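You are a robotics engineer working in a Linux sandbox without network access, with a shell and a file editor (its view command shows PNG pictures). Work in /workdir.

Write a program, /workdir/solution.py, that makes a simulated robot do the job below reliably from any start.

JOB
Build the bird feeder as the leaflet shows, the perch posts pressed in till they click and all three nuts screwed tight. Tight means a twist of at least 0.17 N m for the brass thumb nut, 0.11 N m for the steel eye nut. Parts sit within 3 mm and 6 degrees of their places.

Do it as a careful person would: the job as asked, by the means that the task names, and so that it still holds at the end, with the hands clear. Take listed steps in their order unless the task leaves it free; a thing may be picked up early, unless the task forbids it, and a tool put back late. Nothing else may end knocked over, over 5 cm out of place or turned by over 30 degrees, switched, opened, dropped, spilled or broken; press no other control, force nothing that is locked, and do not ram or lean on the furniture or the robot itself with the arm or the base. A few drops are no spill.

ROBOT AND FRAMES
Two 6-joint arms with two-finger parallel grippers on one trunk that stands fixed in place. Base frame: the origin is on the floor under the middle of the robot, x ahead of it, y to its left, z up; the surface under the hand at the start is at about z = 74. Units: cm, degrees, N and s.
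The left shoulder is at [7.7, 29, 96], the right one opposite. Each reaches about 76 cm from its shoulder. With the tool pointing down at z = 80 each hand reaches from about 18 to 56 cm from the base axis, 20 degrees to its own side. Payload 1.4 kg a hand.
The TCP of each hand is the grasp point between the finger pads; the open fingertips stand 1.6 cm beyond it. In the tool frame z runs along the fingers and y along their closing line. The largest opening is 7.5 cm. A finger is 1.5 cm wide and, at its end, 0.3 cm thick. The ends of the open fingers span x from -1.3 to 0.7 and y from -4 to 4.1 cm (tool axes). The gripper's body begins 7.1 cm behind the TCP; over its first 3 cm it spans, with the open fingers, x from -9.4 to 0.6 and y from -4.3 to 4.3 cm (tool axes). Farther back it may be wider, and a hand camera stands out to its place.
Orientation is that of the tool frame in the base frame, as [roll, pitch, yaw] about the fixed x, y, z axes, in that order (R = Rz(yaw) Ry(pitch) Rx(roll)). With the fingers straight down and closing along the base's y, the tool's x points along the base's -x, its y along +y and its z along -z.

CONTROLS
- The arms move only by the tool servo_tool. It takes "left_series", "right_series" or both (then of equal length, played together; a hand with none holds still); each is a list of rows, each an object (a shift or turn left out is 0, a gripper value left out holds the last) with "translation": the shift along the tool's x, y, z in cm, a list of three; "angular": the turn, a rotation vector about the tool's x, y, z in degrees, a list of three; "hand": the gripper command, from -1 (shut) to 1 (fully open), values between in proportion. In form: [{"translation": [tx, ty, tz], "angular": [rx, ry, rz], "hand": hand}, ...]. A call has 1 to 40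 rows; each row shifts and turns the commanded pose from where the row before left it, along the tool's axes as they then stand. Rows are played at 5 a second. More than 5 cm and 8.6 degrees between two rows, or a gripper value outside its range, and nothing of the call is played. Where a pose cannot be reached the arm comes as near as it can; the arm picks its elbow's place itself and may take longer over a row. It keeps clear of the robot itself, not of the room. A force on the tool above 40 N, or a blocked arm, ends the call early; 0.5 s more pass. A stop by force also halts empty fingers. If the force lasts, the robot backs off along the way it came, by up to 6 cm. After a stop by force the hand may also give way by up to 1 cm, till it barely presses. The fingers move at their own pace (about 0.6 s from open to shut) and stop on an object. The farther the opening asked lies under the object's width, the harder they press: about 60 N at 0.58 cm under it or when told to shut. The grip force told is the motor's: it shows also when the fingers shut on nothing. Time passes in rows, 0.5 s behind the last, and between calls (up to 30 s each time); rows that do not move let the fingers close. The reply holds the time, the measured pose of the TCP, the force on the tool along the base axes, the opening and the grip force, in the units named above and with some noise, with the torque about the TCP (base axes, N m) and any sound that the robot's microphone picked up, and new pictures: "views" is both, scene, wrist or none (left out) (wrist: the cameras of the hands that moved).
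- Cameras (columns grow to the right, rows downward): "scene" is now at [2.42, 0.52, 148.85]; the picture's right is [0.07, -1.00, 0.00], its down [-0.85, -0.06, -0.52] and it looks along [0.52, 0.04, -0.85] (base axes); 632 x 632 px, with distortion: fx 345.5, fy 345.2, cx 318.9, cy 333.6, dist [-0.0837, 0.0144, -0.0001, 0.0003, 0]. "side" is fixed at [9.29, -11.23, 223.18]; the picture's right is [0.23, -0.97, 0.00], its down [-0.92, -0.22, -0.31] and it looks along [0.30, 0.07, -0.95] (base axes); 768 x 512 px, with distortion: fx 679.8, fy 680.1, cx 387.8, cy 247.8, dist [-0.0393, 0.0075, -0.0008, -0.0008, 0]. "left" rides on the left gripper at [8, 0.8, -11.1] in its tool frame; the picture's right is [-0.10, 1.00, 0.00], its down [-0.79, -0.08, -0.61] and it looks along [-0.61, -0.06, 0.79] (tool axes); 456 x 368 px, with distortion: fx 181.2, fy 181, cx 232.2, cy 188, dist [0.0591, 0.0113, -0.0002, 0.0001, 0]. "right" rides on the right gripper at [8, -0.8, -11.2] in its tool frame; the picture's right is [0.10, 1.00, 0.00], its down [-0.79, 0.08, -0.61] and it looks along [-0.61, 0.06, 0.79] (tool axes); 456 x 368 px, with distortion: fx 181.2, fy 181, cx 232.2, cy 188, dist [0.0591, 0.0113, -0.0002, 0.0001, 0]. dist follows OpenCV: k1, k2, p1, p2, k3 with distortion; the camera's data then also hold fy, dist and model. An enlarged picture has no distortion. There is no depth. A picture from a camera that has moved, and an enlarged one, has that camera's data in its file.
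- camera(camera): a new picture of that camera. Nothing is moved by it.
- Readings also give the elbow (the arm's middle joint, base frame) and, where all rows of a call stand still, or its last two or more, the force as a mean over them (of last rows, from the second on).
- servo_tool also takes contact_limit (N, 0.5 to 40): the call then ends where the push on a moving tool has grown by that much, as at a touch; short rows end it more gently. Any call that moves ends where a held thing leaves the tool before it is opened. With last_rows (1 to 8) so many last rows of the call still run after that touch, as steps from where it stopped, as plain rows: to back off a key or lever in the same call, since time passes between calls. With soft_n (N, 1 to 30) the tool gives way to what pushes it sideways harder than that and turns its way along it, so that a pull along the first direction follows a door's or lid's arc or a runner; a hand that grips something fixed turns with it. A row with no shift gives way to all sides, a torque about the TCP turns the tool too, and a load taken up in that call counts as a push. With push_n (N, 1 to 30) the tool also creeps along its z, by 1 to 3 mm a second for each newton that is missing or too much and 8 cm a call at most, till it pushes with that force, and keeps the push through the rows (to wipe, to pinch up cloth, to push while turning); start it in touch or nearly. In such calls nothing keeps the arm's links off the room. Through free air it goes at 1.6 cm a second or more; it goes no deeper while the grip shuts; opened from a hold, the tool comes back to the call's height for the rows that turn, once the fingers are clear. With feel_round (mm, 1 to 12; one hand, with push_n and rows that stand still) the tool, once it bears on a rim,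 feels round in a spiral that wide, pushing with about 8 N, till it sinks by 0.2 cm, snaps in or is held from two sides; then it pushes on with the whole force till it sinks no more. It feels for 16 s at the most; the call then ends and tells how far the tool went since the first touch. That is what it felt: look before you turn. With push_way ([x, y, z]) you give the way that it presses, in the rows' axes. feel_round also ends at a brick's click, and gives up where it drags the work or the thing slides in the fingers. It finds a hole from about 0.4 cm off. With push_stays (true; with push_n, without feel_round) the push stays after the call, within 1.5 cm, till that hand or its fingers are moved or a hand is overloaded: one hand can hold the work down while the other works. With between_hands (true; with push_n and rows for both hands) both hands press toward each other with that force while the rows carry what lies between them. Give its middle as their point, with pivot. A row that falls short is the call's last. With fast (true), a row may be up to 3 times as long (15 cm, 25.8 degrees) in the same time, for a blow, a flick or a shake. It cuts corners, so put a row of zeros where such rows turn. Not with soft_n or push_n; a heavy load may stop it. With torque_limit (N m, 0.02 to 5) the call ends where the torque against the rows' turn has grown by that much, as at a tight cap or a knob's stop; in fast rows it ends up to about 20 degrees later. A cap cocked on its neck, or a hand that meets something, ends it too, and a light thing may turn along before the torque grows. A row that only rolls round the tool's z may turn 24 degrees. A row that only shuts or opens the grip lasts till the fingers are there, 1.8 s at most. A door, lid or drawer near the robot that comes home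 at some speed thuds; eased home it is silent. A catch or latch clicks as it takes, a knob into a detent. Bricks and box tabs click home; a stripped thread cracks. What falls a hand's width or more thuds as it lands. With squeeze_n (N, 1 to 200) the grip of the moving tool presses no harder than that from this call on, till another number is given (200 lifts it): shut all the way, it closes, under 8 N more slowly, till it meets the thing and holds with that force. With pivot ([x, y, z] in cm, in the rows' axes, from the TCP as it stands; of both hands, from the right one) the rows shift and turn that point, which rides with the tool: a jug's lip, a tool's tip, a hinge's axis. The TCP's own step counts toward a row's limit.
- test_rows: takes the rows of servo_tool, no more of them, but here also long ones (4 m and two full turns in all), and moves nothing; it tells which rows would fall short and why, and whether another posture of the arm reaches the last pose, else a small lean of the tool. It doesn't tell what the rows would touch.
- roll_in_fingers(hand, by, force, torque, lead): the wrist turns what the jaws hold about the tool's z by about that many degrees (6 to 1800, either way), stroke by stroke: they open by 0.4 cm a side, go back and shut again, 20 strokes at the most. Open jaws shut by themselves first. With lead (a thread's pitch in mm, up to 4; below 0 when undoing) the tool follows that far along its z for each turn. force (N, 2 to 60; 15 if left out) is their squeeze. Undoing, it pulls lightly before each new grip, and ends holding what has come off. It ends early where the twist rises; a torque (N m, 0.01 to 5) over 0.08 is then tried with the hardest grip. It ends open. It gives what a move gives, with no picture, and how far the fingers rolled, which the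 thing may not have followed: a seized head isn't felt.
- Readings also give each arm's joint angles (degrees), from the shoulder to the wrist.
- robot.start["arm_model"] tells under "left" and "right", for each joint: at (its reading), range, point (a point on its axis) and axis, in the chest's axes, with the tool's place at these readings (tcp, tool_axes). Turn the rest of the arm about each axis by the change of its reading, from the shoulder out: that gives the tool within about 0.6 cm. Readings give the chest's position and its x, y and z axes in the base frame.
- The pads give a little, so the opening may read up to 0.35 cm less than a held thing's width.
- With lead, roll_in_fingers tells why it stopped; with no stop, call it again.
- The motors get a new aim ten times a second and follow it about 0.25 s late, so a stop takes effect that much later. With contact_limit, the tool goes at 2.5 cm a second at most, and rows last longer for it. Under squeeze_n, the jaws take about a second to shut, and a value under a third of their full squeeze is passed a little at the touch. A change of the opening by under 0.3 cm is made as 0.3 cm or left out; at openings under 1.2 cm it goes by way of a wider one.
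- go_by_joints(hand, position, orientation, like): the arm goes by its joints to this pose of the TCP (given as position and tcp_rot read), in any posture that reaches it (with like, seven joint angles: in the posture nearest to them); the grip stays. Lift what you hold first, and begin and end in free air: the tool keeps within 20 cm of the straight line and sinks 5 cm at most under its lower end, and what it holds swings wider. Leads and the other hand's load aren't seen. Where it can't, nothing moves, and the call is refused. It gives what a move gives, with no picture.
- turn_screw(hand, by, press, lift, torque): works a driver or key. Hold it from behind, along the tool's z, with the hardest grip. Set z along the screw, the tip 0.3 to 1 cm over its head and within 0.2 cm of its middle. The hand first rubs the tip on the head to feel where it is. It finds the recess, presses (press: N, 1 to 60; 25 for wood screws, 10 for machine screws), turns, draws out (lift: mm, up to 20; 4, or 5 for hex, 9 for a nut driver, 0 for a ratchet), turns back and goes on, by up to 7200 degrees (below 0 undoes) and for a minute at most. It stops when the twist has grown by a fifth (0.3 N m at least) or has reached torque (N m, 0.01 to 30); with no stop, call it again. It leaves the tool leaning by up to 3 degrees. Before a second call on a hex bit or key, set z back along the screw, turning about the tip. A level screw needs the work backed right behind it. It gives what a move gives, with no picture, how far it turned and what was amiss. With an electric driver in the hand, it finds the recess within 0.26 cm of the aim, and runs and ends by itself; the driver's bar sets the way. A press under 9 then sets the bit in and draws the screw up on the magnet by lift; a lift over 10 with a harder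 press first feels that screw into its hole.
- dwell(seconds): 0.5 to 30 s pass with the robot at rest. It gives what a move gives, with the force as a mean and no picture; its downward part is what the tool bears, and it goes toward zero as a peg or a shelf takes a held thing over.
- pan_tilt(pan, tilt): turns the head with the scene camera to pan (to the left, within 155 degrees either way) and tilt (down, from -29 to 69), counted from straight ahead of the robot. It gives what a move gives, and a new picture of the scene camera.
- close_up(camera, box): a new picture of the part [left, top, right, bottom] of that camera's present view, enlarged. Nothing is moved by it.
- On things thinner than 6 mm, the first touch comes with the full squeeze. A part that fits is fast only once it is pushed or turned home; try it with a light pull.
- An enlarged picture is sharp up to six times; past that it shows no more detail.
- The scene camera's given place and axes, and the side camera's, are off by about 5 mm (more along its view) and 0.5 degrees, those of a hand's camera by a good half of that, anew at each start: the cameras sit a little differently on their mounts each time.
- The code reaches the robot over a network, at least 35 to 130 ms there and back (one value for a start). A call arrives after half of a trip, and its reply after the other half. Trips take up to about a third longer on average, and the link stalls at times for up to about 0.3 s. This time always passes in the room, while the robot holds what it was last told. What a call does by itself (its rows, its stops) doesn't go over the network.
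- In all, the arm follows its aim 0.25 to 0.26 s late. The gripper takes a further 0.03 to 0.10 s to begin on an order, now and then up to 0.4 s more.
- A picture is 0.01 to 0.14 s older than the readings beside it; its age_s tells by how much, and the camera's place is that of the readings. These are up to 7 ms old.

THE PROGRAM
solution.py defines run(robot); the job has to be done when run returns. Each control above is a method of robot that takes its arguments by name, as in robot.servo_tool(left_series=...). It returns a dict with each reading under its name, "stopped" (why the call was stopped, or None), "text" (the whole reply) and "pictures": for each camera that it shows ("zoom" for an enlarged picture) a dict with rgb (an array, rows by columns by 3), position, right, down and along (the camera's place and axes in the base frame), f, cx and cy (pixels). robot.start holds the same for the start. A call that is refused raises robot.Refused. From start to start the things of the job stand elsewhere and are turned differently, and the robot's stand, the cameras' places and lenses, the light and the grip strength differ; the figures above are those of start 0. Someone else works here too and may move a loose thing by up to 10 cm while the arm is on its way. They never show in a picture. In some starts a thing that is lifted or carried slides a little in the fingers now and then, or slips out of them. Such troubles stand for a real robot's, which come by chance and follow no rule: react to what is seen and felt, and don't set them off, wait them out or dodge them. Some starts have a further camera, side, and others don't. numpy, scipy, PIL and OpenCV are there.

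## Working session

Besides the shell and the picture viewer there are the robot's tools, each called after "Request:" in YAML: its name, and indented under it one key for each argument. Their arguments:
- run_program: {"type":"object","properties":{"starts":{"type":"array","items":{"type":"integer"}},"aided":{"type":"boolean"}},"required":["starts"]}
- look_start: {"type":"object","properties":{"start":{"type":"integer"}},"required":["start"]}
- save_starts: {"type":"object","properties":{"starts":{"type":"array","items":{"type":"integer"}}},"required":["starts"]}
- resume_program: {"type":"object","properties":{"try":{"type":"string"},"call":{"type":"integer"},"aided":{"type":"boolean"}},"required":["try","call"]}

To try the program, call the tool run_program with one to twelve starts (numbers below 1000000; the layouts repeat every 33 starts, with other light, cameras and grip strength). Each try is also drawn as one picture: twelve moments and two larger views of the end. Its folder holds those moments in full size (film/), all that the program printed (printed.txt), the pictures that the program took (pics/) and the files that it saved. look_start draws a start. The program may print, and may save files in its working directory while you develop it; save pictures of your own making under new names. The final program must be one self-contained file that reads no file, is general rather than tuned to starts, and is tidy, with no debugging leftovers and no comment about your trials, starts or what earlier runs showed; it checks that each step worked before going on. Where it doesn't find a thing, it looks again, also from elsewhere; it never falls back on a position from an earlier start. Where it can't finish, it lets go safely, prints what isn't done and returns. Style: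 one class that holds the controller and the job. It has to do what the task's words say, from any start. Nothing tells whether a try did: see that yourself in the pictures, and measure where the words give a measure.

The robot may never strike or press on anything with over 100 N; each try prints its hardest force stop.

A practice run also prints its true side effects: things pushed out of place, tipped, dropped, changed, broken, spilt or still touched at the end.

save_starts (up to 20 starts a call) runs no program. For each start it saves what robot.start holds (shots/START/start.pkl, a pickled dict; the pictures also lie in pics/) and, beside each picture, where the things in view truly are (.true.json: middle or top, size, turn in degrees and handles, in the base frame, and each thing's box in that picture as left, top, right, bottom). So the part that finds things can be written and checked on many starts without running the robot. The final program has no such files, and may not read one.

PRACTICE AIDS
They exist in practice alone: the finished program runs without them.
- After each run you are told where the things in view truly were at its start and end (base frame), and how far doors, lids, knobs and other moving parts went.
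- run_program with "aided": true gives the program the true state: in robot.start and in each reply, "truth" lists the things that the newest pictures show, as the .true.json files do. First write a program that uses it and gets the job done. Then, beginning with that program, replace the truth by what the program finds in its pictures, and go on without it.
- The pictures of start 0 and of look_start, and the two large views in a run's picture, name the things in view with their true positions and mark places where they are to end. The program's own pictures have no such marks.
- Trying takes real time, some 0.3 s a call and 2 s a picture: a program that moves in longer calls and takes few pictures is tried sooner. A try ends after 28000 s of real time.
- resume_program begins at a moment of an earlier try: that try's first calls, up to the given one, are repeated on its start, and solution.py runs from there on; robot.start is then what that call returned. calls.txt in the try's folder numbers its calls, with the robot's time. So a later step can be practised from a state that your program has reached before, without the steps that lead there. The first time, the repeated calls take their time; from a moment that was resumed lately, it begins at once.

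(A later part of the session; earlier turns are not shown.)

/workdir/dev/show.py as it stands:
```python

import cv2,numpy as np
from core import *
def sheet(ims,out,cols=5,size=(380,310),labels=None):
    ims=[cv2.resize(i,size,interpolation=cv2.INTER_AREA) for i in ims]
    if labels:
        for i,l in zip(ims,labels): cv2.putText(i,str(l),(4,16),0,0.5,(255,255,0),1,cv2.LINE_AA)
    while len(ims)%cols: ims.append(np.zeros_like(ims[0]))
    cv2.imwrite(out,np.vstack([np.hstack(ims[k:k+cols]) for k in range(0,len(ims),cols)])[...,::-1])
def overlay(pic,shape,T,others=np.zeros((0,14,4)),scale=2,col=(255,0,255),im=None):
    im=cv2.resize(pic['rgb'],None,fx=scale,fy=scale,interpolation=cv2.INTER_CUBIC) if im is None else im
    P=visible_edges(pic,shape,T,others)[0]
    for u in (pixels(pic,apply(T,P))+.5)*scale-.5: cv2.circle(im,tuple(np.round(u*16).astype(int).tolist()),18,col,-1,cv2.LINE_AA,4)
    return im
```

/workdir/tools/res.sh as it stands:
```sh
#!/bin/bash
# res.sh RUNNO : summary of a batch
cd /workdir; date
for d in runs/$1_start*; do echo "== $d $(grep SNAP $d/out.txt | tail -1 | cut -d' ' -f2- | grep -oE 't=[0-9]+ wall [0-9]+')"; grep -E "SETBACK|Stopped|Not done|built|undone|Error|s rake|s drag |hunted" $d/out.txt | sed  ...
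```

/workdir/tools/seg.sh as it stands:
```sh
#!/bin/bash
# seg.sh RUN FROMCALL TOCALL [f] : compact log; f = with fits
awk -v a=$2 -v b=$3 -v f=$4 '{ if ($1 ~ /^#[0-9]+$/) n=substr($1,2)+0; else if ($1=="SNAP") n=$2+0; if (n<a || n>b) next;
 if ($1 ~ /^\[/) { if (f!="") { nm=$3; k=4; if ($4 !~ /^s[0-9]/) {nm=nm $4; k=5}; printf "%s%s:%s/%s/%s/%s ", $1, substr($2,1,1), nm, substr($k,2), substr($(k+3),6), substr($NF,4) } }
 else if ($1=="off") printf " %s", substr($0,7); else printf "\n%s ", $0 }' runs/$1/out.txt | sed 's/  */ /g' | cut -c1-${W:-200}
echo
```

```bash
cd /workdir && tools/res.sh 045 | cut -c1-260
```

```text
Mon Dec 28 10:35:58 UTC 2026
== runs/045_start35 t=1661 wall 2834
#129 133s drag floor [-4. -5.  0.] ('pan 2', 'left', (3.763231170728557))
#300 382s drag rack [ 0. -6.  0.] ('end 2', 'right', (0.2090917501301871))
#1338 1642s drag rack [-0.17  5.15  0.  ] ('rack', 'right', (1.5674497131237743))
The bird feeder is built.
== runs/045_start36 t=1514 wall 2731
#284 364s SETBACK the fingers missed post 1 [install, carry_out, pick, close_on]
hunted; missing ['post 4']
hunted; missing ['post 4']
hunted; missing ['post 4']
hunted; missing []
The bird feeder is built.
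== runs/045_start37 t=1623 wall 2714
#132 172s drag floor [-9. -3.  0.] ('pan 1', 'right', (4.200284645286244))
#322 442s drag rack [-5. -3.  0.] ('pane 1', 'right', (0.4994944113475175))
#485 635s SETBACK cup 2 has been moved [install, carry_out, pick, close_on, make_sure]
#1111 1348s SETBACK eye sits badly in the fingers [install, carry_out, hand_over]
#1123 1358s SETBACK eye sits badly in the fingers [install, hand_over]
#1288 1582s drag rack [5.32 3.33 0.  ] ('rack', 'right', (3.16333044348161))
The bird feeder is built.
== runs/045_start40 t=1534 wall 2563
The bird feeder is built.
== runs/045_start41 t=1608 wall 2775
The bird feeder is built.
== runs/045_start42 t=1757 wall 2933
#92 102s SETBACK a part slipped out of the fingers [install, carry_out, deliver, fit_in, bring_over, hover, travel, go, play, play]
#174 193s drag floor [-10.  -5.   0.] ('pan 2', 'left', (4.440056534190022))
#377 456s drag rack [ 0. -6.  0.] ('end 2', 'right', (0.47874967546347286))
#745 902s SETBACK a part slipped out of the fingers [install, make_way, ease, drag, clear_lane, set_aside, carry_out, pick, lift_out, lift, slide, nudge, play, play]
#781 940s drag rack [-5.  0.  0.] ('pane 2', 'right', (0.9842742495223624))
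#950 1110s SETBACK a part slipped out of the fingers [install, carry_out, deliver, fit_in, bring_over, hover, travel, go, play, play]
#977 1135s SETBACK a part slipped out of the fingers [install, carry_out, deliver, fit_in, bring_over, hover, travel, go, play, play]
#1446 1715s drag rack [5.4 6.1 0. ] ('rack', 'right', (3.1263667683333543))
The bird feeder is built.
== runs/045_start43 t=2775 wall 4497
#151 169s SETBACK pan 2 does not sit in its place [install, carry_out, deliver, fit_in, check_seat]
#200 226s drag floor [-3.  1.  0.] ('pan 1', 'left', (4.1189393533344045))
#368 475s SETBACK post 2 sits badly in the fingers [install, carry_out, deliver]
#380 484s SETBACK post 2 sits badly in the fingers [install, deliver]
#1196 1514s SETBACK thumb 2 does not find its thread [install, carry_out, deliver, fit_in, start_nut]
#1316 1674s SETBACK thumb 2 is not on its thread [fasten, tighten]
#1494 1930s SETBACK thumb 2 does not find its thread [install, carry_out, deliver, fit_in, start_nut]
#1627 2124s SETBACK thumb 2 does not find its thread [install, deliver, fit_in, start_nut]
#1789 2349s SETBACK thumb 2 does not find its thread [install, carry_out, deliver, fit_in, start_nut]
#1927 2545s SETBACK thumb 2 does not find its thread [install, deliver, fit_in, start_nut]
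#2088 2775s SETBACK thumb 2 does not find its thread [install, carry_out, deliver, fit_in, start_nut]
    elif w[0]=='setback': print('#%d %.0fs SETBACK'%(s.robot.n,s.robot.t),w[1],[(f.name,f.lineno) for f in traceback.extract_tb(w[1].__traceback__)[1:]] if isinstance(w[1],Trouble) else trac
AssertionError: enough
== runs/045_start44 t=553 wall 893
#124 140s drag floor [-5. -1.  0.] ('floor', 'left', (3.9931663252436143))
#134 166s SETBACK the fingers missed floor [centre_floor, ease, drag, close_on]
#148 177s drag floor [-9. -1.  0.] ('floor', 'left', (3.9507282112636144))
#382 525s SETBACK post 4 sits badly in the fingers [install, carry_out, deliver]
#394 537s SETBACK post 4 sits badly in the fingers [install, deliver]
#408 541s SETBACK there is no place to put post 4 [recover, set_aside]
#418 548s SETBACK post 4 sits badly in the fingers [install, deliver]
#428 553s SETBACK there is no place to put post 4 [recover, set_aside]
    elif w[0]=='setback': print('#%d %.0fs SETBACK'%(s.robot.n,s.robot.t),w[1],[(f.name,f.lineno) for f in traceback.extract_tb(w[1].__traceback__)[1:]] if isinstance(w[1],Trouble) else trac
AssertionError: enough
== runs/045_start50 t=1666 wall 2738
#153 202s drag floor [-12.  -1.   0.] ('pan 1', 'right', (3.9374088545722215))
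#973 1256s SETBACK thumb 2 is not on its thread [fasten, tighten]
The bird feeder is built.
== runs/045_start71 t=1367 wall 2089
#173 237s drag floor [-8. -3.  0.] ('pan 1', 'right', (4.3502432339044885))
#654 905s drag rack [ 0. -6.  0.] ('end 1', 'right', (0.48171234902367377))
#674 940s rake eye right 15.867712504093799 [-5.93  0.93  0.  ] 60.000000000000014
#690 964s raked None [2.3, 0.3, 0.2]
#702 974s rake eye right 9.908150274167989 [-5.91  1.04  0.  ] 47.5
#715 1011s raked None [2.8, -0.4, 0.4]
#727 1019s rake eye right 10.572365159141523 [-5.63 -2.09  0.  ] 50.0
#741 1055s raked None [1.6, 1.9, 0.5]
#919 1254s drag rack [-10.   0.   0.] ('pane 2', 'right', (0.3627875811422103))
#991 1327s SETBACK the right arm is too short for a pose [install, carry_out, deliver, fit_in, lead_in, home_in, nudge, commanded]
#1004 1341s SETBACK the floor is not to be seen [recover, take_stock, follow]
#1016 1350s SETBACK the rack is not to be seen [recover, take_stock, follow]
#1026 1358s SETBACK the floor is not to be seen [recover, take_stock, follow]
#1036 1367s SETBACK the floor is not to be seen [recover, take_stock, follow]
    elif w[0]=='setback': print('#%d %.0fs SETBACK'%(s.robot.n,s.robot.t),w[1],[(f.name,f.lineno) for f in traceback.extract_tb(w[1].__traceback__)[1:]] if isinstance(w[1],Trouble) else trac
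AssertionError: enough
== runs/045_start72 t=2041 wall 3475
#66 70s drag floor [0. 4. 0.] ('floor', 'left', (2.2202053613751147))
#252 324s drag floor [-13.  -5.   0.] ('pan 2', 'left', (4.306390220927838))
#637 824s rake eye left 6.445461216340295 [-5.29 -2.83  0.  ] 45.0
#650 876s raked None [3.6, -1.3, 0.5]
#662 884s rake eye right 8.12877733486393 [-6.    0.16  0.  ] 45.0
#677 925s raked None [2.6, 0.9, 2.1]
#833 1103s drag rack [-10.  -6.   0.] ('rack', 'right', (5.040666447562285))
#1566 1998s drag rack [9.64 6.01 0.  ] ('rack', 'right', (4.234521608762142))
The bird feeder is built.
== runs/045_start78 t=679 wall 1040
#133 134s SETBACK wedge is not where it was [install, carry_out, deliver, put_down, make_sure]
#197 211s drag floor [-13.   0.   0.] ('floor', 'left', (7.3420251638193))
#270 290s SETBACK pan 1 is not where it was [install, carry_out, deliver, put_down, make_sure]
#414 458s drag floor [-10.  -1.   0.] ('pan 1', 'left', (1.9862811182459312))
#569 650s SETBACK post 4 cannot be brought to its place [install]
#582 660s SETBACK post 4 cannot be brought to its place [install]
#593 666s SETBACK post 4 cannot be brought to its place [install]
#605 673s SETBACK post 4 cannot be brought to its place [install]
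#616 679s SETBACK post 4 cannot be brought to its place [install]
    elif w[0]=='setback': print('#%d %.0fs SETBACK'%(s.robot.n,s.robot.t),w[1],[(f.name,f.lineno) for f in traceback.extract_tb(w[1].__traceback__)[1:]] if isinstance(w[1],Trouble) else trac
AssertionError: enough
```

```bash
cd /workdir; wc -l src/*.py
```

```text
   193 src/00_head.py
   275 src/10_shapes.py
   166 src/15_gripper.py
   171 src/20_fit.py
   103 src/25_find.py
   116 src/27_grips.py
   334 src/30_class.py
   254 src/35_search.py
   102 src/37_watch.py
   108 src/40_plan.py
   294 src/45_choose.py
   272 src/50_move.py
   322 src/55_fit_in.py
   253 src/60_room.py
   143 src/70_job.py
  3106 total
```

```bash
cd /workdir && cat src/55_fit_in.py
```

```text
    # ------------------------------------------------------------ fitting parts in

    def mates(self, name, place):
        """For each foot of a part at its place, the fitted part that it meets there."""
        others = [n for n in self.seat if kind(n) == MATES.get(kind(name))]
        return [min(others, key=lambda n: np.linalg.norm(self.seat[n][:2, 3] - foot[:2]))
                for foot in apply(place, PLACES[kind(name)].feet) if others]

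    def followed(self, name, place):
        """A place on the floor, shifted and turned as the parts that it meets sit within their play."""
        mouths = apply(place, PLACES[kind(name)].feet + PLACES[kind(name)].rises[0] * UP)
        off = np.array([apply(self.value[n] @ inv(self.seat[n]), p) - p for n, p in zip(self.mates(name, place), mouths)])
        if not len(off):
            return place
        arm = mouths - mouths.mean(0)
        yaw = np.cross(arm, off)[:, 2].sum() / ((arm ** 2).sum() + 1)
        return shift(*np.clip(off.mean(0), -0.25, 0.25)) @ place @ turn(2, yaw / DEG)

    def over(self, name, place, height=0.0):
        """The tool pose that holds a part some way above a place on the floor."""
        return self.pose('floor') @ shift(0, 0, height) @ self.followed(name, place) @ inv(self.value[name])

    def offsets(self, name, place):
        """How far the feet of a part are from where they belong: sideways, and each one's height."""
        feet = PLACES[kind(name)].feet
        off = apply(inv(self.pose('floor')) @ self.pose(name), feet) - apply(self.followed(name, place), feet)
        self.note('offsets', off.ravel())
        return np.linalg.norm(off[:, :2], axis=1).max(), off[:, 2]

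    def sight(self, camera, name, place):
        """Takes close looks at a part over its place, and at what it meets there."""
        T, feet = self.pose(name), PLACES[kind(name)].feet
        others = ['floor'] + sorted(set(self.mates(name, place))) + ['bar'] * (kind(name) == 'thumb')
        seen = [self.inspect(camera, name, others, 2.5)]
        for foot in apply(T, feet) if camera in SIDE and np.ptp(feet[:, 0]) > 13 else []:
            ray = apply(inv(self.pose(self.eye(camera))), foot)
            if np.abs(ray[:2]).max() < 0.9 * ray[2]:
                picture = self.zoom(camera, [foot], 3.0)
                seen.append([self.refit(picture, n) for n in others + [name]][-1])
        return any(seen) or seen[0]

    def watch(self, hand, name, place):
        """Follows the floor and a part at its place; a long part is also looked at from the head."""
        self.follow('floor')
        long = np.ptp(PLACES[kind(name)].feet[:, 0]) > 13
        seen = [self.sight(camera, name, place) for camera in ['scene'] * int(long) + [hand]]
        return any(seen) or seen[-1]

    def bring_over(self, hand, place, clear):
        """Carries a part to `clear` above the height at which it first meets its place."""
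        name = self.held(hand)
        rise = PLACES[kind(name)].rises[0]
        self.park(OTHER[hand])
        self.follow('floor')
        self.hover(hand, self.over(name, place), rise + np.array([4, 2.5, 1.5]))
        self.follow('floor')
        self.look_around(hand)
        self.inspect(hand, name, sorted(set(self.mates(name, place))), 4)
        self.insist(self.glide(hand, self.over(name, place, rise + clear + 0.2), 1.5))
        self.sight('scene', name, place)
        self.sight(hand, name, place)

    def probe(self, hand, place, rise, stir, twist=0.0):
        """Lowers a part a little past the height `rise` above its place, stirring it as widely as given (cm,
        degrees).  True if it felt no rim."""
        name, depth = self.held(hand), min(rise - 0.13, 0.8)

        def sunk():
            return rise - self.offsets(name, place)[1].mean()

        level, axis = shift(0, 0, sunk()) @ self.command[hand], self.value[name]
        shares = np.linspace(0, 1, 20 if stir or twist else 4)
        phases = self.rng.uniform(0, 7) + np.arange(len(shares)) * 60 * DEG
        way = [shift(stir * r * np.cos(a), stir * r * np.sin(a), z) @ level @ axis @ turn(2, twist * r * np.sin(a)) @ inv(axis)
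               for r, a, z in zip(0.25 + 0.75 * shares, phases, -0.5 * shares)]
        self.insist(self.play({hand: [shift(0, 0, 0.1) @ level] + way + [shift(0, 0, -0.6) @ level]}))
        for _ in range(3):
            if self.reply[hand + '_force'][2] > 3.5 or sunk() > depth - 0.08:
                break
            self.insist(self.slide(hand, (sunk() - depth - 0.05) * UP, 0.15))
        self.note('probed', round(sunk(), 2), self.reply[hand + '_force'], self.reply[hand + '_ft_torque'])
        return sunk() - 0.025 * max(self.reply[hand + '_force'][2], 0) > depth - 0.18

    def lead_in(self, hand, place, rise, clear, on_rod):
        """Lowers a part into the mouth of a hole or groove, or onto a rod, `rise` above its place.  While
        it bears on the rim, it is lifted and tried again, each time a little farther aside; a part that
        already rides on a rod is turned about it instead."""
        name = self.held(hand)
        reach, phase = max(np.abs(PLACES[kind(name)].feet).max(), 4), self.rng.uniform(0, 360)
        inward = -0.06 * np.sign(place[1, 3]) * (kind(name) == 'pane')    # the groove's inner lip slopes into it
        for attempt in range(9):
            x, y, _ = turn(2, phase + 137 * attempt)[:3, 0] * 0.095 * np.sqrt(max(attempt - 1, 0))
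            yaw = self.rng.normal(0, 0.028 * attempt * (attempt > 1))
            if on_rod:
                T = self.pose(name)
                yaw = heading((inv(T) @ self.pose('floor') @ place)[:2, 0]) + 10 * yaw
                self.insist(self.glide(hand, shift(0, 0, rise + clear - self.offsets(name, place)[1].mean()) @ T @ turn(2, yaw) @ inv(self.value[name])))
                felt_in = self.probe(hand, place, rise, 0, 3 * (attempt > 0))
            else:
                aim = shift(x, y + inward, 0) @ place @ turn(2, 0.5 * yaw / reach / DEG)
                if self.clearances(hand, self.over(name, aim, rise)[None], self.width[hand], self.obstacles([name]))[1][0] < 0.1:
                    raise Trouble(f'{name} has turned in the fingers')
                self.home_in(hand, lambda: self.over(name, aim, rise + clear), 0.13, 3)
                felt_in = self.probe(hand, place, rise, 0.3 * (attempt % 3 < 2))
            if felt_in:
                self.watch(hand, name, place)
                aside, heights = self.offsets(name, place)
                if heights.max() < rise - 0.25 and np.ptp(heights) < 0.7 and aside < 0.7:
                    return
            self.insist(self.slide(hand, (rise + clear + 0.1 - self.offsets(name, place)[1].min()) * UP, 0.45))
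            self.watch(hand, name, place)
        raise Trouble(f'{name} does not go in')

    def lower(self, hand, place, height):
        """Takes a part that has been led in down to some height above its place; where it sticks, it is
        eased off and set square."""
        name, sticks = self.held(hand), 0
        for most in [1.5] + [4] * 12:
            left = self.offsets(name, place)[1].mean() - height
            if left < 0.25:
                return
            stopped = self.slide(hand, -min(left, most) * self.pose('floor')[:3, 2], 0.5, contact_limit=7)
            self.note('lowered', stopped, self.reply[hand + '_force'])
            if self.offsets(name, place)[1].mean() - height < 0.25 + 0.2 * bool(stopped) and left < 1.5:
                return
            if stopped:
                self.insist(self.slide(hand, 0.4 * UP, 0.4))
                self.watch(hand, name, place)
                self.insist(self.nudge(hand, self.over(name, place, self.offsets(name, place)[1].mean()), 0.3))
            else:
                self.follow('floor')
                self.inspect('scene' if kind(name) == 'pane' else hand, name, ['floor'], 2.5)
            aside, heights = self.offsets(name, place)
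            sticks += bool(stopped)
            if sticks > 4 or np.ptp(heights) > 1 or aside > 0.7:
                break
        raise Trouble(f'{name} jams')

    def fit_in(self, hand, target):
        """Puts the part that a hand holds into the feeder, at a pose in the room, and checks its seat."""
        name, clicks = self.held(hand), self.clicks
        place, rises = inv(self.pose('floor')) @ target, PLACES[kind(name)].rises
        seat = self.nearest_alike(name, min(self.free_places(name), key=lambda T: apart(T, place)[0]), place)
        if kind(name) in NUTS:
            return self.start_nut(hand, seat)
        clear = 0.65 if kind(name) == 'pane' else 0.3
        self.bring_over(hand, place, clear)
        for rise, below in zip(rises, rises[1:] + [-0.3]):
            self.lead_in(hand, place, rise, clear, rise < rises[0])
            self.lower(hand, place, below + 0.4)
        self.let_go(hand, 'floor')
        self.lift(hand)
        self.check_seat(hand, name, seat)
        self.seated(name, seat, spread((0.06, 0.06, 0.04), 0.3))
        if kind(name) == 'post' and self.clicks > clicks:
            self.fast.add(name)

    def check_seat(self, hand, name, seat):
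        """Makes sure that a part that was let go has sunk into its place."""
        def there():
            aside, heights = self.offsets(name, seat)
            play = dict(pan=0.65, pane=0.85).get(kind(name), 0.45)    # the height of a thin rim is hard to see
            return max(aside, heights.max()) < play and np.ptp(heights) < 0.5 and tilt(inv(seat) @ self.value[name]) < 9

        seen = [self.watch(hand, name, seat)]
        self.note('left at', seen, there())
        if seen[0] and there():
            return
        self.park(hand)
        self.loosen(name, spread((0.1, 0.1, 0.2), 1.5 if self.guide(name) is None else 0.6))
        seen.append(self.sight('scene', name, seat))
        self.note('left at', seen, there())
        if there() and (True in seen or False not in seen):
            return
        picture, left = self.zoom('scene', apply(self.pose(name), self.shape(name)['corners']), 2.5), self.value[name]
        as_left = self.fit(picture, name)['score']
        self.enter(name, self.followed(name, seat), spread(0.05, 0.3), 'floor')
        as_seated = self.fit(picture, name)
        self.note('as seated', as_left, as_seated['score'], as_seated['moved'])
        if as_seated['score'] > max(as_left - 0.04, 0.58) and as_seated['moved'] < 0.25:
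            return
        self.enter(name, left, spread(0.15, 1.5), 'floor')
        if True not in seen:
            self.forget(name)
        raise Trouble(f'{name} does not sit in its place')

    # ------------------------------------------------------------ posts and nuts

    def press_post(self, name):
        """Takes a post from above and presses it down till it clicks."""
        G = (shift(0, 0, 3.1) @ turn(2, np.arange(0, 360, 15))[:, None] @ turn(1, 180 + np.arange(-30, 31, 5))).reshape(-1, 4, 4)
        move = self.best_hold(name, (G, np.full(len(G), 1.59), 3 * (1 + G[:, 2, 2])), self.obstacles([name]))
        if not move:
            raise Trouble(f'{name} is out of reach')
        hand, clicks = move['hand'], self.clicks
        self.close_on(move)
        start = self.command[hand]
        for _ in range(16):
            stopped = self.slide(hand, -0.35 * UP, 0.18)
            self.note('press', self.reading[hand][:3, 3], self.reply[hand + '_force'], self.clicks - clicks)
            if self.clicks > clicks or stopped or self.reply[hand + '_force'][2] > 34:
                break
        self.play({hand: straight(self.command[hand], start, 0.7)})
        self.grip(hand, 3.0)
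        self.lift(hand)
        if self.clicks > clicks:
            self.fast.add(name)
        elif self.setbacks < 2:
            raise Trouble(f'{name} does not click')

    def stroke(self, hand, name, place, G):
        """The widest stroke that a hand can make about a nut's place at the grasp G: gives the place turned
        to the middle of the stroke, and half its span."""
        tools = self.pose('floor') @ shift(0, 0, 0.3) @ place @ turn(2, np.arange(0, 360, 5)) @ G
        fingers, body = self.clearances(hand, tools, WRENCH[kind(name)][0], self.obstacles([name]))
        runs = run_lengths((joint_room(self.angles_for(hand, tools)) > 4) & (fingers > 0.03) & (body > 0.5))
        runs *= joint_room(self.angles_for(hand, shift(0, 0, 3.3) @ tools)) > 2    # it comes and leaves at the start
        half = 2.5 * (runs.max() - 1)
        return place @ turn(2, 5 * runs.argmax() - half), half

    def swing(self, hand, name, place, G, angle, heights, pace, **options):
        """Takes the tool round a nut's place to an angle, and from one height to another, in rows of `pace`
        degrees.  Gives whether a twist stopped it, and how far it turned clockwise."""
        axis = self.pose('floor') @ self.followed(name, place)

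        def now():
            return heading((inv(axis) @ self.pose(hand) @ inv(G))[:2, 0])

        start = now()
        count = 2 + int(abs(angle - start) / pace)
        way = [self.commanded(hand, axis @ shift(0, 0, z) @ turn(2, a) @ G)
               for a, z in zip(np.linspace(start, angle, count)[1:], np.linspace(*heights, count)[1:])]
        stopped = self.play({hand: way}, fast=pace > 5, **options)
        self.note('swung', stopped, round(start), round(now()), self.reply[hand + '_force'], self.reply[hand + '_ft_torque'], self.width[hand])
        if stopped and 'torque' not in stopped and 'left the tool' not in stopped:
            raise Trouble(stopped)
        return 'torque' in str(stopped), start - now()

    def start_nut(self, hand, seat):
        """Sets the nut that a hand holds on its thread and gives it a first stroke."""
        name = self.held(hand)
        rise = PLACES[kind(name)].rises[0]
        place, half = self.stroke(hand, name, seat, inv(self.value[name]))
        if half < 45:
            raise Trouble(f'there is no room to turn {name}')
        self.bring_over(hand, place @ turn(2, half), 0.2)
        for attempt in range(7):
            aim = shift(*self.rng.normal(0, 0.025 * attempt, 2)) @ place @ turn(2, half)
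            self.home_in(hand, lambda: self.over(name, aim, rise + 0.2), 0.07)
            self.sight(hand, name, place)
            self.home_in(hand, lambda: self.over(name, aim, rise + 0.15), 0.08, 2)
            self.insist(self.slide(hand, (rise - 0.5 - self.offsets(name, place)[1][0]) * UP, 0.15))
            self.watch(hand, name, place)
            G = inv(self.value[name])
            self.swing(hand, name, place, G, -half, (rise - 0.4, rise - 0.45), 8, torque_limit=0.15)
            self.watch(hand, name, place)
            aside, (height,) = self.offsets(name, place)
            if (aside < 0.25 and height < rise - 0.2) or self.holds_fast(hand):
                self.leave_in(hand, seat)
                self.swing(hand, name, place, G, half, (rise - 0.3, rise + 0.2), 22)
                return self.lift(hand)
            self.swing(hand, name, place, G, half, (rise + 0.3, rise + 0.3), 8)
        raise Trouble(f'{name} does not find its thread')

    def tighten(self, name):
        """Turns a nut down its thread with quick strokes till it bears, and then slowly till it is tight."""
        opening, pinch, twist = WRENCH[kind(name)]
        leans = {lean: shift(0, 0, pinch) @ turn(1, 180 + lean) @ shift(0.1, 0, -1) for lean in (0, 10, -10, 20, -20)}
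        hand, lean, place, half = max(((h, lean, *self.stroke(h, name, self.seat[name], G)) for h in SIDE for lean, G in leans.items()),
                                      key=lambda option: option[3] - 0.8 * abs(option[1]))
        self.note('stroke', hand, lean, half)
        if half < 55:
            raise Trouble(f'there is no room to turn {name}')
        G, firm = leans[lean], 3 * (name in self.fast or self.setbacks > 0)    # so many slow, firm strokes come next

        def height():
            return self.offsets(name, place)[1][0]

        def start():
            """The fingers take the eye square: by the faces of its ring where that leaves a stroke, else by its rim."""
            faces = half - (half - heading((inv(place) @ self.value[name])[:2, 0])) % 180
            return half if name != 'eye' else faces if faces > min((25 if firm else 80) - half, half - 90) else faces + 90

        def tool():
            return self.pose('floor') @ self.followed(name, place) @ shift(0, 0, height()) @ turn(2, half) @ G

        self.park(OTHER[hand])
        self.hover(hand, tool(), (5, 4, 3), opening)
        self.look_around(hand)
        self.watch(hand, name, place)
        self.insist(self.glide(hand, tool(), 1.0))
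        for _ in range(int(2700 / half)):
            for _ in range(2):
                angle = start()
                self.swing(hand, name, place, G, angle, (height(), height()), 22)
                if self.watch(hand, name, place) is False and not self.inspect('scene', name):
                    raise Trouble(f'{name} is not on its thread')
                if abs(start() - angle) < 10:
                    break
            z, turned, stops, bears = height() - 0.12 * (height() > 0.55), 0, 0, True
            self.grip(hand, 0, 50 if firm else 15)
            width = self.width[hand]
            if firm:
                while bears and stops < 3:
                    bears, more = self.swing(hand, name, place, G, max(angle - 60, -half), (z, z), 3, torque_limit=twist)
                    turned, stops = turned + more, stops + bears * (1 + (more < 2.5))
            else:
                bears, turned = self.swing(hand, name, place, G, -half, (z, z - PITCH * half / 180), 22, torque_limit=0.15)
            slipped = abs(self.width[hand] - width) > 0.5    # off the rim of the ring and onto its faces
            if slipped:
                self.grip(hand, 0)
                turned -= 90
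            firm = 3 if bears or slipped else max(firm - 1, 0)
            self.value[name] = self.value[name] @ shift(0, 0, -PITCH * turned / 360) @ turn(2, -turned)
            self.loosen(name, spread((0.02, 0.02, 0.05), (0.3, 0.3, 12 if slipped else 4)))
            self.grip(hand, opening)
            if stops >= 3 and not slipped:
                self.fast.add(name)
                self.swing(hand, name, place, G, half, (height(), height()), 22)
                return self.lift(hand)
        raise Trouble(f'{name} does not get tight')
```

```bash
cd /workdir && W=240 tools/seg.sh 045_start43 1130 1500 | head -150
```

```text
#1130 1411s pulled 0.51 [0.3, 0.7, -1.1] 
#1131 1412s pulled 0.73 [-0.5, -0.7, -0.5] 
#1132 1418s swung None -117 117 [1.8, -0.9, -0.2] [0.01, 0.03, 0.0] 2.36 off [0.35 0.05 0.99]
#1141 1431s swung None 118 -117 [2.0, -1.4, 0.9] [0.01, -0.01, -0.02] 2.36 off [ 0.61 -0.34 0.57]
#1144 1433s pulled 0.23 [1.0, 0.1, -0.8] 
#1145 1434s pulled 0.43 [0.0, 0.2, -0.3] 
#1146 1435s pulled 0.68 [-1.4, 0.1, -0.6] 
#1147 1442s swung None -118 118 [2.4, -0.7, 0.2] [0.04, 0.03, -0.02] 2.36 off [ 0.1 -0.03 0.85]
#1157 1455s swung None 118 -117 [0.9, -1.9, -0.3] [0.03, -0.01, 0.02] 2.36 off [ 0.41 -0.23 0.69]
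#1160 1457s pulled 0.18 [0.5, 0.1, -1.0] 
#1161 1458s pulled 0.45 [-0.2, 0.2, -1.4] 
#1162 1459s pulled 0.69 [-1.0, 0.7, -0.9] 
#1163 1465s swung None -117 117 [2.1, -0.2, 0.4] [0.0, 0.01, -0.04] 2.36 off [-0.03 -0.1 0.93]
#1174 1480s swung None 117 -117 [-0.8, 0.5, -1.0] [-0.03, -0.02, 0.03] 2.34 off [ 0.38 -0.26 0.77]
#1177 1481s pulled 0.12 [-0.4, -0.1, -1.4] 
#1178 1482s pulled 0.39 [0.0, -0.1, -1.3] 
#1179 1483s pulled 0.6 [0.4, -0.2, -1.9] 
#1180 1484s pulled 0.84 [-1.7, -0.1, -1.4] 
#1181 1491s swung None -117 118 [1.9, -0.9, -0.4] [0.01, 0.01, -0.04] 2.34 off [0.05 0.03 1. ]
#1190 1504s swung None 117 -117 [-1.6, 0.9, -0.9] [0.0, -0.01, 0.01] 2.34 off [ 0.14 -0.27 0.49]
#1193 1505s pulled 0.15 [0.0, 0.7, -0.9] 
#1194 1506s pulled 0.38 [0.6, -0.5, -1.6] 
#1195 1508s pulled 0.75 [-1.9, 1.0, -0.6] 
#1196 1514s swung None -117 118 [1.4, 0.3, -0.3] [0.02, 0.01, -0.02] 2.34 
#1196 1514s SETBACK thumb 2 does not find its thread [('install', 3010), ('carry_out', 2381), ('deliver', 2388), ('fit_in', 2534), ('start_nut', 2652)] 
SNAP 1196 setback t=1514 wall 2422 cpu 178 {'servo_tool': 1501, 'pan_tilt': 2, 'close_up': 659, 'go_by_joints': 2} 
#1197 1515s pulled 0.18 [-0.4, 0.2, -0.5] 
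#1198 1516s pulled 0.47 [0.1, 0.0, -0.5] 
#1199 1517s pulled 0.78 [-0.6, -0.9, -1.2] off [-0.14 -0.31 2.08]
#1201 1520s carry thumb 2 zmax 96 
missing [] 
#1212 1527s carry thumb 2 zmax 97 off [0.05 0.05 0.88]
#1230 1556s swung None 118 -117 [1.7, -0.8, -1.1] [0.0, 0.04, 0.03] 2.34 off [ 0.22 -0.38 0.65]
#1233 1558s pulled 0.15 [-0.2, -0.3, -1.0] 
#1234 1559s pulled 0.39 [0.0, 0.8, -1.2] 
#1235 1560s pulled 0.67 [-0.2, -0.4, -0.9] 
#1236 1567s swung None -117 117 [1.2, -1.1, 0.0] [0.01, 0.02, -0.01] 2.34 off [0.01 0.06 0.95]
#1245 1579s swung None 118 -117 [2.6, -2.0, 0.8] [0.04, -0.04, 0.05] 2.34 off [ 0.15 -0.49 0.55]
#1248 1581s pulled 0.17 [-0.1, 0.1, -0.6] 
#1249 1582s pulled 0.39 [-0.2, 0.1, -1.0] 
#1250 1583s pulled 0.69 [-0.1, -0.2, -1.7] 
#1251 1590s swung None -118 117 [2.0, -0.3, 0.6] [0.01, 0.06, -0.03] 2.34 off [-0.11 0.07 0.91]
#1262 1604s swung None 117 -117 [2.3, -1.4, -0.3] [0.01, -0.02, 0.02] 2.33 off [ 0.16 -0.28 0.45]
#1265 1606s pulled 0.16 [0.1, -0.5, -1.3] 
#1266 1607s pulled 0.49 [0.2, 0.8, -1.5] 
#1267 1608s pulled 0.65 [0.3, 0.2, -0.7] 
#1268 1614s swung None -118 117 [1.9, -0.6, 0.1] [0.07, -0.01, 0.01] 2.33 off [ 0.03 -0.01 0.98]
#1279 1629s swung None 117 -117 [0.8, -0.5, -0.2] [0.0, -0.03, 0.01] 2.34 off [ 0.16 -0.25 0.46]
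#1282 1631s pulled 0.14 [-0.8, 0.3, -2.0] 
#1283 1632s pulled 0.41 [-1.8, 0.2, -0.8] 
#1284 1633s pulled 0.68 [0.0, 0.4, -0.5] 
#1285 1640s swung None -117 118 [1.9, 0.0, 0.4] [-0.01, 0.0, 0.01] 2.34 off [-0.07 0.2 0.92]
#1296 1654s swung None 118 -117 [1.8, -0.8, -1.5] [0.1, -0.11, 0.07] 2.34 off [ 0.08 -0.15 0.38]
#1300 1658s swung None -118 117 [2.5, 0.0, 1.0] [0.0, 0.05, -0.03] 3.34 
SNAP 1301 ('install', ('thumb',)) t=1660 wall 2698 cpu 187 {'servo_tool': 1716, 'pan_tilt': 2, 'close_up': 711, 'go_by_joints': 2} 
#1301 1660s stroke left 0 117.5 off [-0. -0. 0.38] off [-0. -0.03 0.48]
#1307 1664s swung None 117 117 [-3.1, 2.6, 13.1] [0.02, -0.24, 0.04] 3.32 off [-0.01 -0.03 0.42]
#1311 1670s swung None 118 -117 [-0.8, 0.2, 16.5] [-0.07, 0.07, 0.02] 0.0 off [-0.01 -0.03 0.35]
#1313 1674s swung None -116 117 [3.6, -1.4, 0.0] [0.01, -0.02, -0.08] 3.3 
#1316 1674s SETBACK thumb 2 is not on its thread [('fasten', 3017), ('tighten', 2686)] 
SNAP 1316 setback t=1674 wall 2740 cpu 189 {'servo_tool': 1747, 'pan_tilt': 2, 'close_up': 721, 'go_by_joints': 2} 
#1331 1683s confirm thumb 2 [0.63 0.58] needs 0.47 colour 0.15 part 1.00 
missing [] 
SNAP 1331 ('fasten', ('thumb 2',)) t=1683 wall 2768 cpu 192 {'servo_tool': 1758, 'pan_tilt': 2, 'close_up': 734, 'go_by_joints': 2} 
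#1331 1683s MOVE thumb 2 right table cost 3.0 w2.5 tilt 10 slant 0 to [25. 0. 74.] grasp at [-0.08 0. 2. ] 
#1342 1707s before closing [-0.2 -0.05 0.18 -0. -0.01 0. ] [-1.5, -1.8, 3.0] 
#1343 1709s closed 2.34 2.46 
#1345 1711s in hand [ 0.01 -0. -0.34 0.38 0.44 0.06] 
#1345 1711s carry thumb 2 RRT 
#1350 1718s put [ 0.01 0.04 -0. 0.01 -0.01 0. ] [-0.7, 0.3, -0.3] 
#1354 1722s MOVE thumb 2 left fit cost 1.8 w2.5 tilt 0 slant 0 to [40.13 10.09 90.16] grasp at [-0.1 0. 2.2] 
#1364 1745s before closing [ 0.13 -0.01 -0. 0. 0. 0. ] [-0.3, -0.2, 1.1] 
#1365 1747s closed 2.33 2.46 
#1367 1748s in hand [-0.13 0.02 -0.05 0.02 0.23 -0.01] 
#1368 1748s carry thumb 2 zmax 97 off [0.04 0.05 1.01]
#1386 1772s swung None 117 -117 [1.9, -2.2, 1.0] [0.04, -0.02, 0.02] 2.33 off [ 0.33 -0.68 0.45]
#1389 1773s pulled 0.19 [-0.8, -0.2, -1.5] 
#1390 1774s pulled 0.46 [-1.1, 0.1, -0.5] 
#1391 1776s pulled 0.68 [0.1, 0.1, -0.7] 
#1392 1782s swung None -117 118 [0.5, 0.3, -1.4] [-0.01, 0.02, -0.01] 2.33 off [0.04 0.08 0.92]
#1403 1796s swung None 117 -117 [-1.2, 1.2, -1.0] [-0.04, 0.0, 0.02] 2.33 off [ 0.34 -0.64 0.43]
#1406 1798s pulled 0.22 [-1.0, 0.8, 0.0] 
#1407 1799s pulled 0.53 [-2.6, 1.8, -1.5] 
#1408 1800s pulled 0.76 [0.3, -0.1, -1.8] 
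#1409 1807s swung None -117 118 [0.8, 0.0, -0.9] [-0.01, -0.01, -0.04] 2.33 off [0.04 0.03 0.9 ]
#1419 1820s swung None 117 -117 [0.8, -0.7, -0.6] [-0.04, -0.01, 0.04] 2.33 off [ 0.34 -0.53 0.49]
#1422 1822s pulled 0.09 [1.3, -1.0, 0.0] 
#1423 1823s pulled 0.32 [-0.6, 0.5, -1.7] 
#1424 1824s pulled 0.53 [-0.1, -0.3, -1.2] 
#1425 1825s pulled 0.92 [-0.7, 0.8, -0.9] 
#1426 1832s swung None -117 118 [-0.5, -1.0, -0.7] [-0.02, -0.02, -0.01] 2.33 off [0.07 0.08 0.94]
#1437 1846s swung None 117 -117 [0.5, -0.5, -1.2] [0.0, -0.04, 0.04] 2.33 off [ 0.34 -0.6 0.42]
#1440 1848s pulled 0.15 [1.2, -0.9, -0.5] 
#1441 1849s pulled 0.42 [0.4, -0.5, -1.2] 
#1442 1850s pulled 0.67 [-0.9, 0.4, -0.8] 
#1443 1856s swung None -117 118 [-0.1, 0.8, -0.8] [-0.02, -0.04, -0.02] 2.33 off [-0.15 0.1 0.91]
#1453 1870s swung None 117 -117 [3.0, -1.2, -0.5] [0.0, 0.05, 0.01] 2.33 off [ 0.24 -0.62 0.34]
#1456 1871s pulled 0.3 [-1.5, 1.4, -1.3] 
#1457 1872s pulled 0.51 [0.4, 0.2, -0.3] 
#1458 1873s pulled 0.62 [-0.6, 0.1, 0.3] 
#1459 1880s swung None -117 118 [2.3, -1.0, 0.8] [-0.01, 0.02, -0.04] 2.33 off [0.09 0.15 0.93]
#1470 1894s swung None 117 -117 [2.2, -1.4, 0.7] [-0.01, 0.03, 0.01] 2.33 off [ 0.39 -0.6 0.35]
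#1473 1896s pulled 0.18 [-0.8, 0.0, -1.1] 
#1474 1897s pulled 0.46 [-1.0, 1.1, -0.3] 
#1475 1898s pulled 0.57 [0.8, -0.5, -0.5] 
#1476 1899s pulled 0.89 [0.2, -0.7, -1.2] 
#1477 1906s swung None -117 118 [-0.7, 0.7, -0.1] [0.01, -0.01, -0.03] 2.33 off [-0.28 -0.02 0.89]
#1488 1920s swung None 118 -117 [0.8, -1.5, -0.4] [0.01, 0.02, 0.0] 2.33 off [ 0.37 -0.61 0.33]
#1491 1922s pulled 0.22 [-0.1, 1.0, 0.2] 
#1492 1923s pulled 0.36 [0.5, -0.9, -0.5] 
#1493 1924s pulled 0.63 [0.0, -0.8, -1.2] 
#1494 1930s swung None -117 118 [0.1, 0.0, -0.5] [0.0, -0.03, -0.01] 2.33 
#1494 1930s SETBACK thumb 2 does not find its thread [('install', 3010), ('carry_out', 2381), ('deliver', 2388), ('fit_in', 2534), ('start_nut', 2652)] 
SNAP 1494 setback t=1930 wall 3199 cpu 211 {'servo_tool': 2103, 'pan_tilt': 2, 'close_up': 802, 'go_by_joints': 2} 
#1495 1931s pulled 0.22 [0.0, 0.0, -0.5] 
#1496 1932s pulled 0.51 [0.7, -0.3, -0.6] 
#1497 1934s pulled 0.75 [0.0, 0.5, -0.5] off [ 0. -0.43 1.62]
#1499 1936s carry thumb 2 zmax 96 
missing [] 
```

```bash
cd /workdir && W=240 tools/seg.sh 045_start43 1040 1131 f | head -100; cat tools/pics.py
```

```text
#1048 1289s before closing [-0.11 0.09 -0.07 -0.01 0. 0. ] [2.7, 3.2, 1.7] 
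#1049 1292s closed 2.38 2.46 [916]r:thumb2/0.65/0.29/10 
#1051 1293s in hand [-0.08 -0.02 -0.04 0.03 0.28 -0.03] 
#1051 1293s carry thumb 2 zmax 88 [917]r:ALL/0.70/0.21/1 [918]r:floor/0.76/0.11/1 [919]r:thumb2/0.67/0.01/1 
#1056 1302s put [ 0.08 -0.05 0.07 -0. -0. -0. ] [-1.0, -2.8, 0.6] [920]r:thumb2/0.71/0.25/1 
#1060 1306s MOVE thumb 2 left fit cost 1.8 w2.5 tilt 0 slant 0 to [40.59 9.77 90.14] grasp at [-0.05 0.09 2.2 ] [921]l:ALL/0.68/0.36/4 [922]l:floor/0.76/0.04/1 [923]l:thumb2/0.74/0.17/4 [924]l:thumb2/0.74/0.14/3 [925]l:thumb2/0.68/0.05/1 
#1070 1331s before closing [-0.08 -0.06 0.02 0. -0.01 0. ] [-0.1, 0.1, 0.0] 
#1071 1333s closed 2.38 2.46 [926]l:thumb2/0.63/0.14/3 
#1073 1335s in hand [-0. 0.01 -0.01 0.21 0.28 -0.01] [927]s:floor/0.69/0.00/0 
#1074 1335s carry thumb 2 zmax 97 [928]s:floor/0.83/0.00/0 [929]l:ALL/0.67/0.25/4 [930]l:floor/0.00/0.00/0 [931]l:rod2/0.46/0.21/3 [932]l:thumb2/0.64/0.03/2 [933]s:floor/0.86/0.01/0 [934]s:rod2/0.00/0.00/0 [935]s:bar/0.77/0.13/15 [936]s:thu
#1092 1358s swung None 118 -117 [-0.3, 1.4, -0.2] [-0.04, 0.01, -0.01] 2.36 [950]s:floor/0.83/0.01/0 [951]l:floor/0.00/0.00/0 [952]l:rod2/0.00/0.18/0 [953]l:bar/0.79/0.10/2 [954]l:thumb2/0.65/0.06/5 off [ 0.74 -0.08 0.81]
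#1095 1360s pulled 0.15 [0.3, 0.2, -0.9] 
#1096 1361s pulled 0.45 [0.1, -0.1, -1.0] 
#1097 1362s pulled 0.81 [-1.8, 0.4, -0.6] 
#1098 1368s swung None -117 118 [3.3, -0.9, 0.8] [0.04, 0.04, -0.01] 2.36 [955]l:floor/0.00/0.00/0 [956]l:rod2/0.00/0.00/0 [957]l:bar/0.95/0.25/3 [958]l:thumb2/0.63/0.04/2 off [-0. 0.07 0.99][959]s:floor/0.83/0.01/0 [960]l:floor/0.00/0.00/0
#1109 1383s swung None 117 -117 [2.2, -0.8, -0.5] [0.0, 0.01, 0.04] 2.36 [964]s:floor/0.83/0.00/0 [965]l:floor/0.00/0.00/0 [966]l:rod2/0.00/0.00/0 [967]l:bar/0.85/0.05/1 [968]l:thumb2/0.64/0.05/3 off [ 0.59 -0.11 0.76]
#1112 1385s pulled 0.28 [-0.9, 0.5, 0.0] 
#1113 1386s pulled 0.48 [0.3, 0.7, -0.3] 
#1114 1387s pulled 0.65 [0.2, 0.8, -1.0] 
#1115 1393s swung None -117 117 [1.1, -1.1, 0.5] [-0.01, 0.01, 0.02] 2.36 [969]l:floor/0.00/0.00/0 [970]l:rod2/0.00/0.00/0 [971]l:bar/0.95/0.25/3 [972]l:thumb2/0.58/0.03/1 off [-0. 0.05 0.9 ][973]s:floor/0.83/0.00/0 [974]l:floor/0.00/0.00/0
#1126 1408s swung None 118 -117 [0.8, -0.5, -0.1] [-0.02, 0.0, 0.04] 2.36 [978]s:floor/0.83/0.00/0 [979]l:floor/0.00/0.00/0 [980]l:rod2/0.00/0.00/0 [981]l:bar/0.89/0.26/4 [982]l:thumb2/0.63/0.04/3 off [ 0.5 -0.25 0.55]
#1129 1410s pulled 0.22 [0.2, 0.8, -0.3] 
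#1130 1411s pulled 0.51 [0.3, 0.7, -1.1] 
#1131 1412s pulled 0.73 [-0.5, -0.7, -0.5] 

#!/usr/bin/env python3
"""pics.py [RUN] k1 k2 ... | a-b  -> tmp/a.jpg of the fit overlays"""
import sys,glob,os,cv2; sys.path.insert(0,'/workdir/dev')
from show import sheet
a=sys.argv[1:]; d=sorted(glob.glob('/workdir/runs/*_start*'))[-1]
if '_' in a[0]: d='/workdir/runs/'+a.pop(0)
fs=sorted(glob.glob(d+'/f0*.jpg')+glob.glob(d+'/f1*.jpg')+glob.glob(d+'/f2*.jpg')); out=[]
for x in a:
    lo,hi=(map(int,x.split('-')) if '-' in x else (int(x),int(x)))
    out+=[f for f in fs if lo<=int(f[-8:-4])<=hi] or [f for f in fs if int(f[-8:-4])<=lo][-1:]
n=len(out); cols=1 if n==1 else 2 if n<=4 else 3 if n<=9 else 4 if n<=16 else 5
w={1:800,2:600,3:450,4:360,5:300}[cols]
if os.path.exists('/workdir/tmp/a.jpg'): os.remove('/workdir/tmp/a.jpg')
sheet([cv2.imread(f)[...,::-1] for f in out],'/workdir/tmp/a.jpg',cols,(w,int(w*.8)),[f[-8:-4] for f in out])
```

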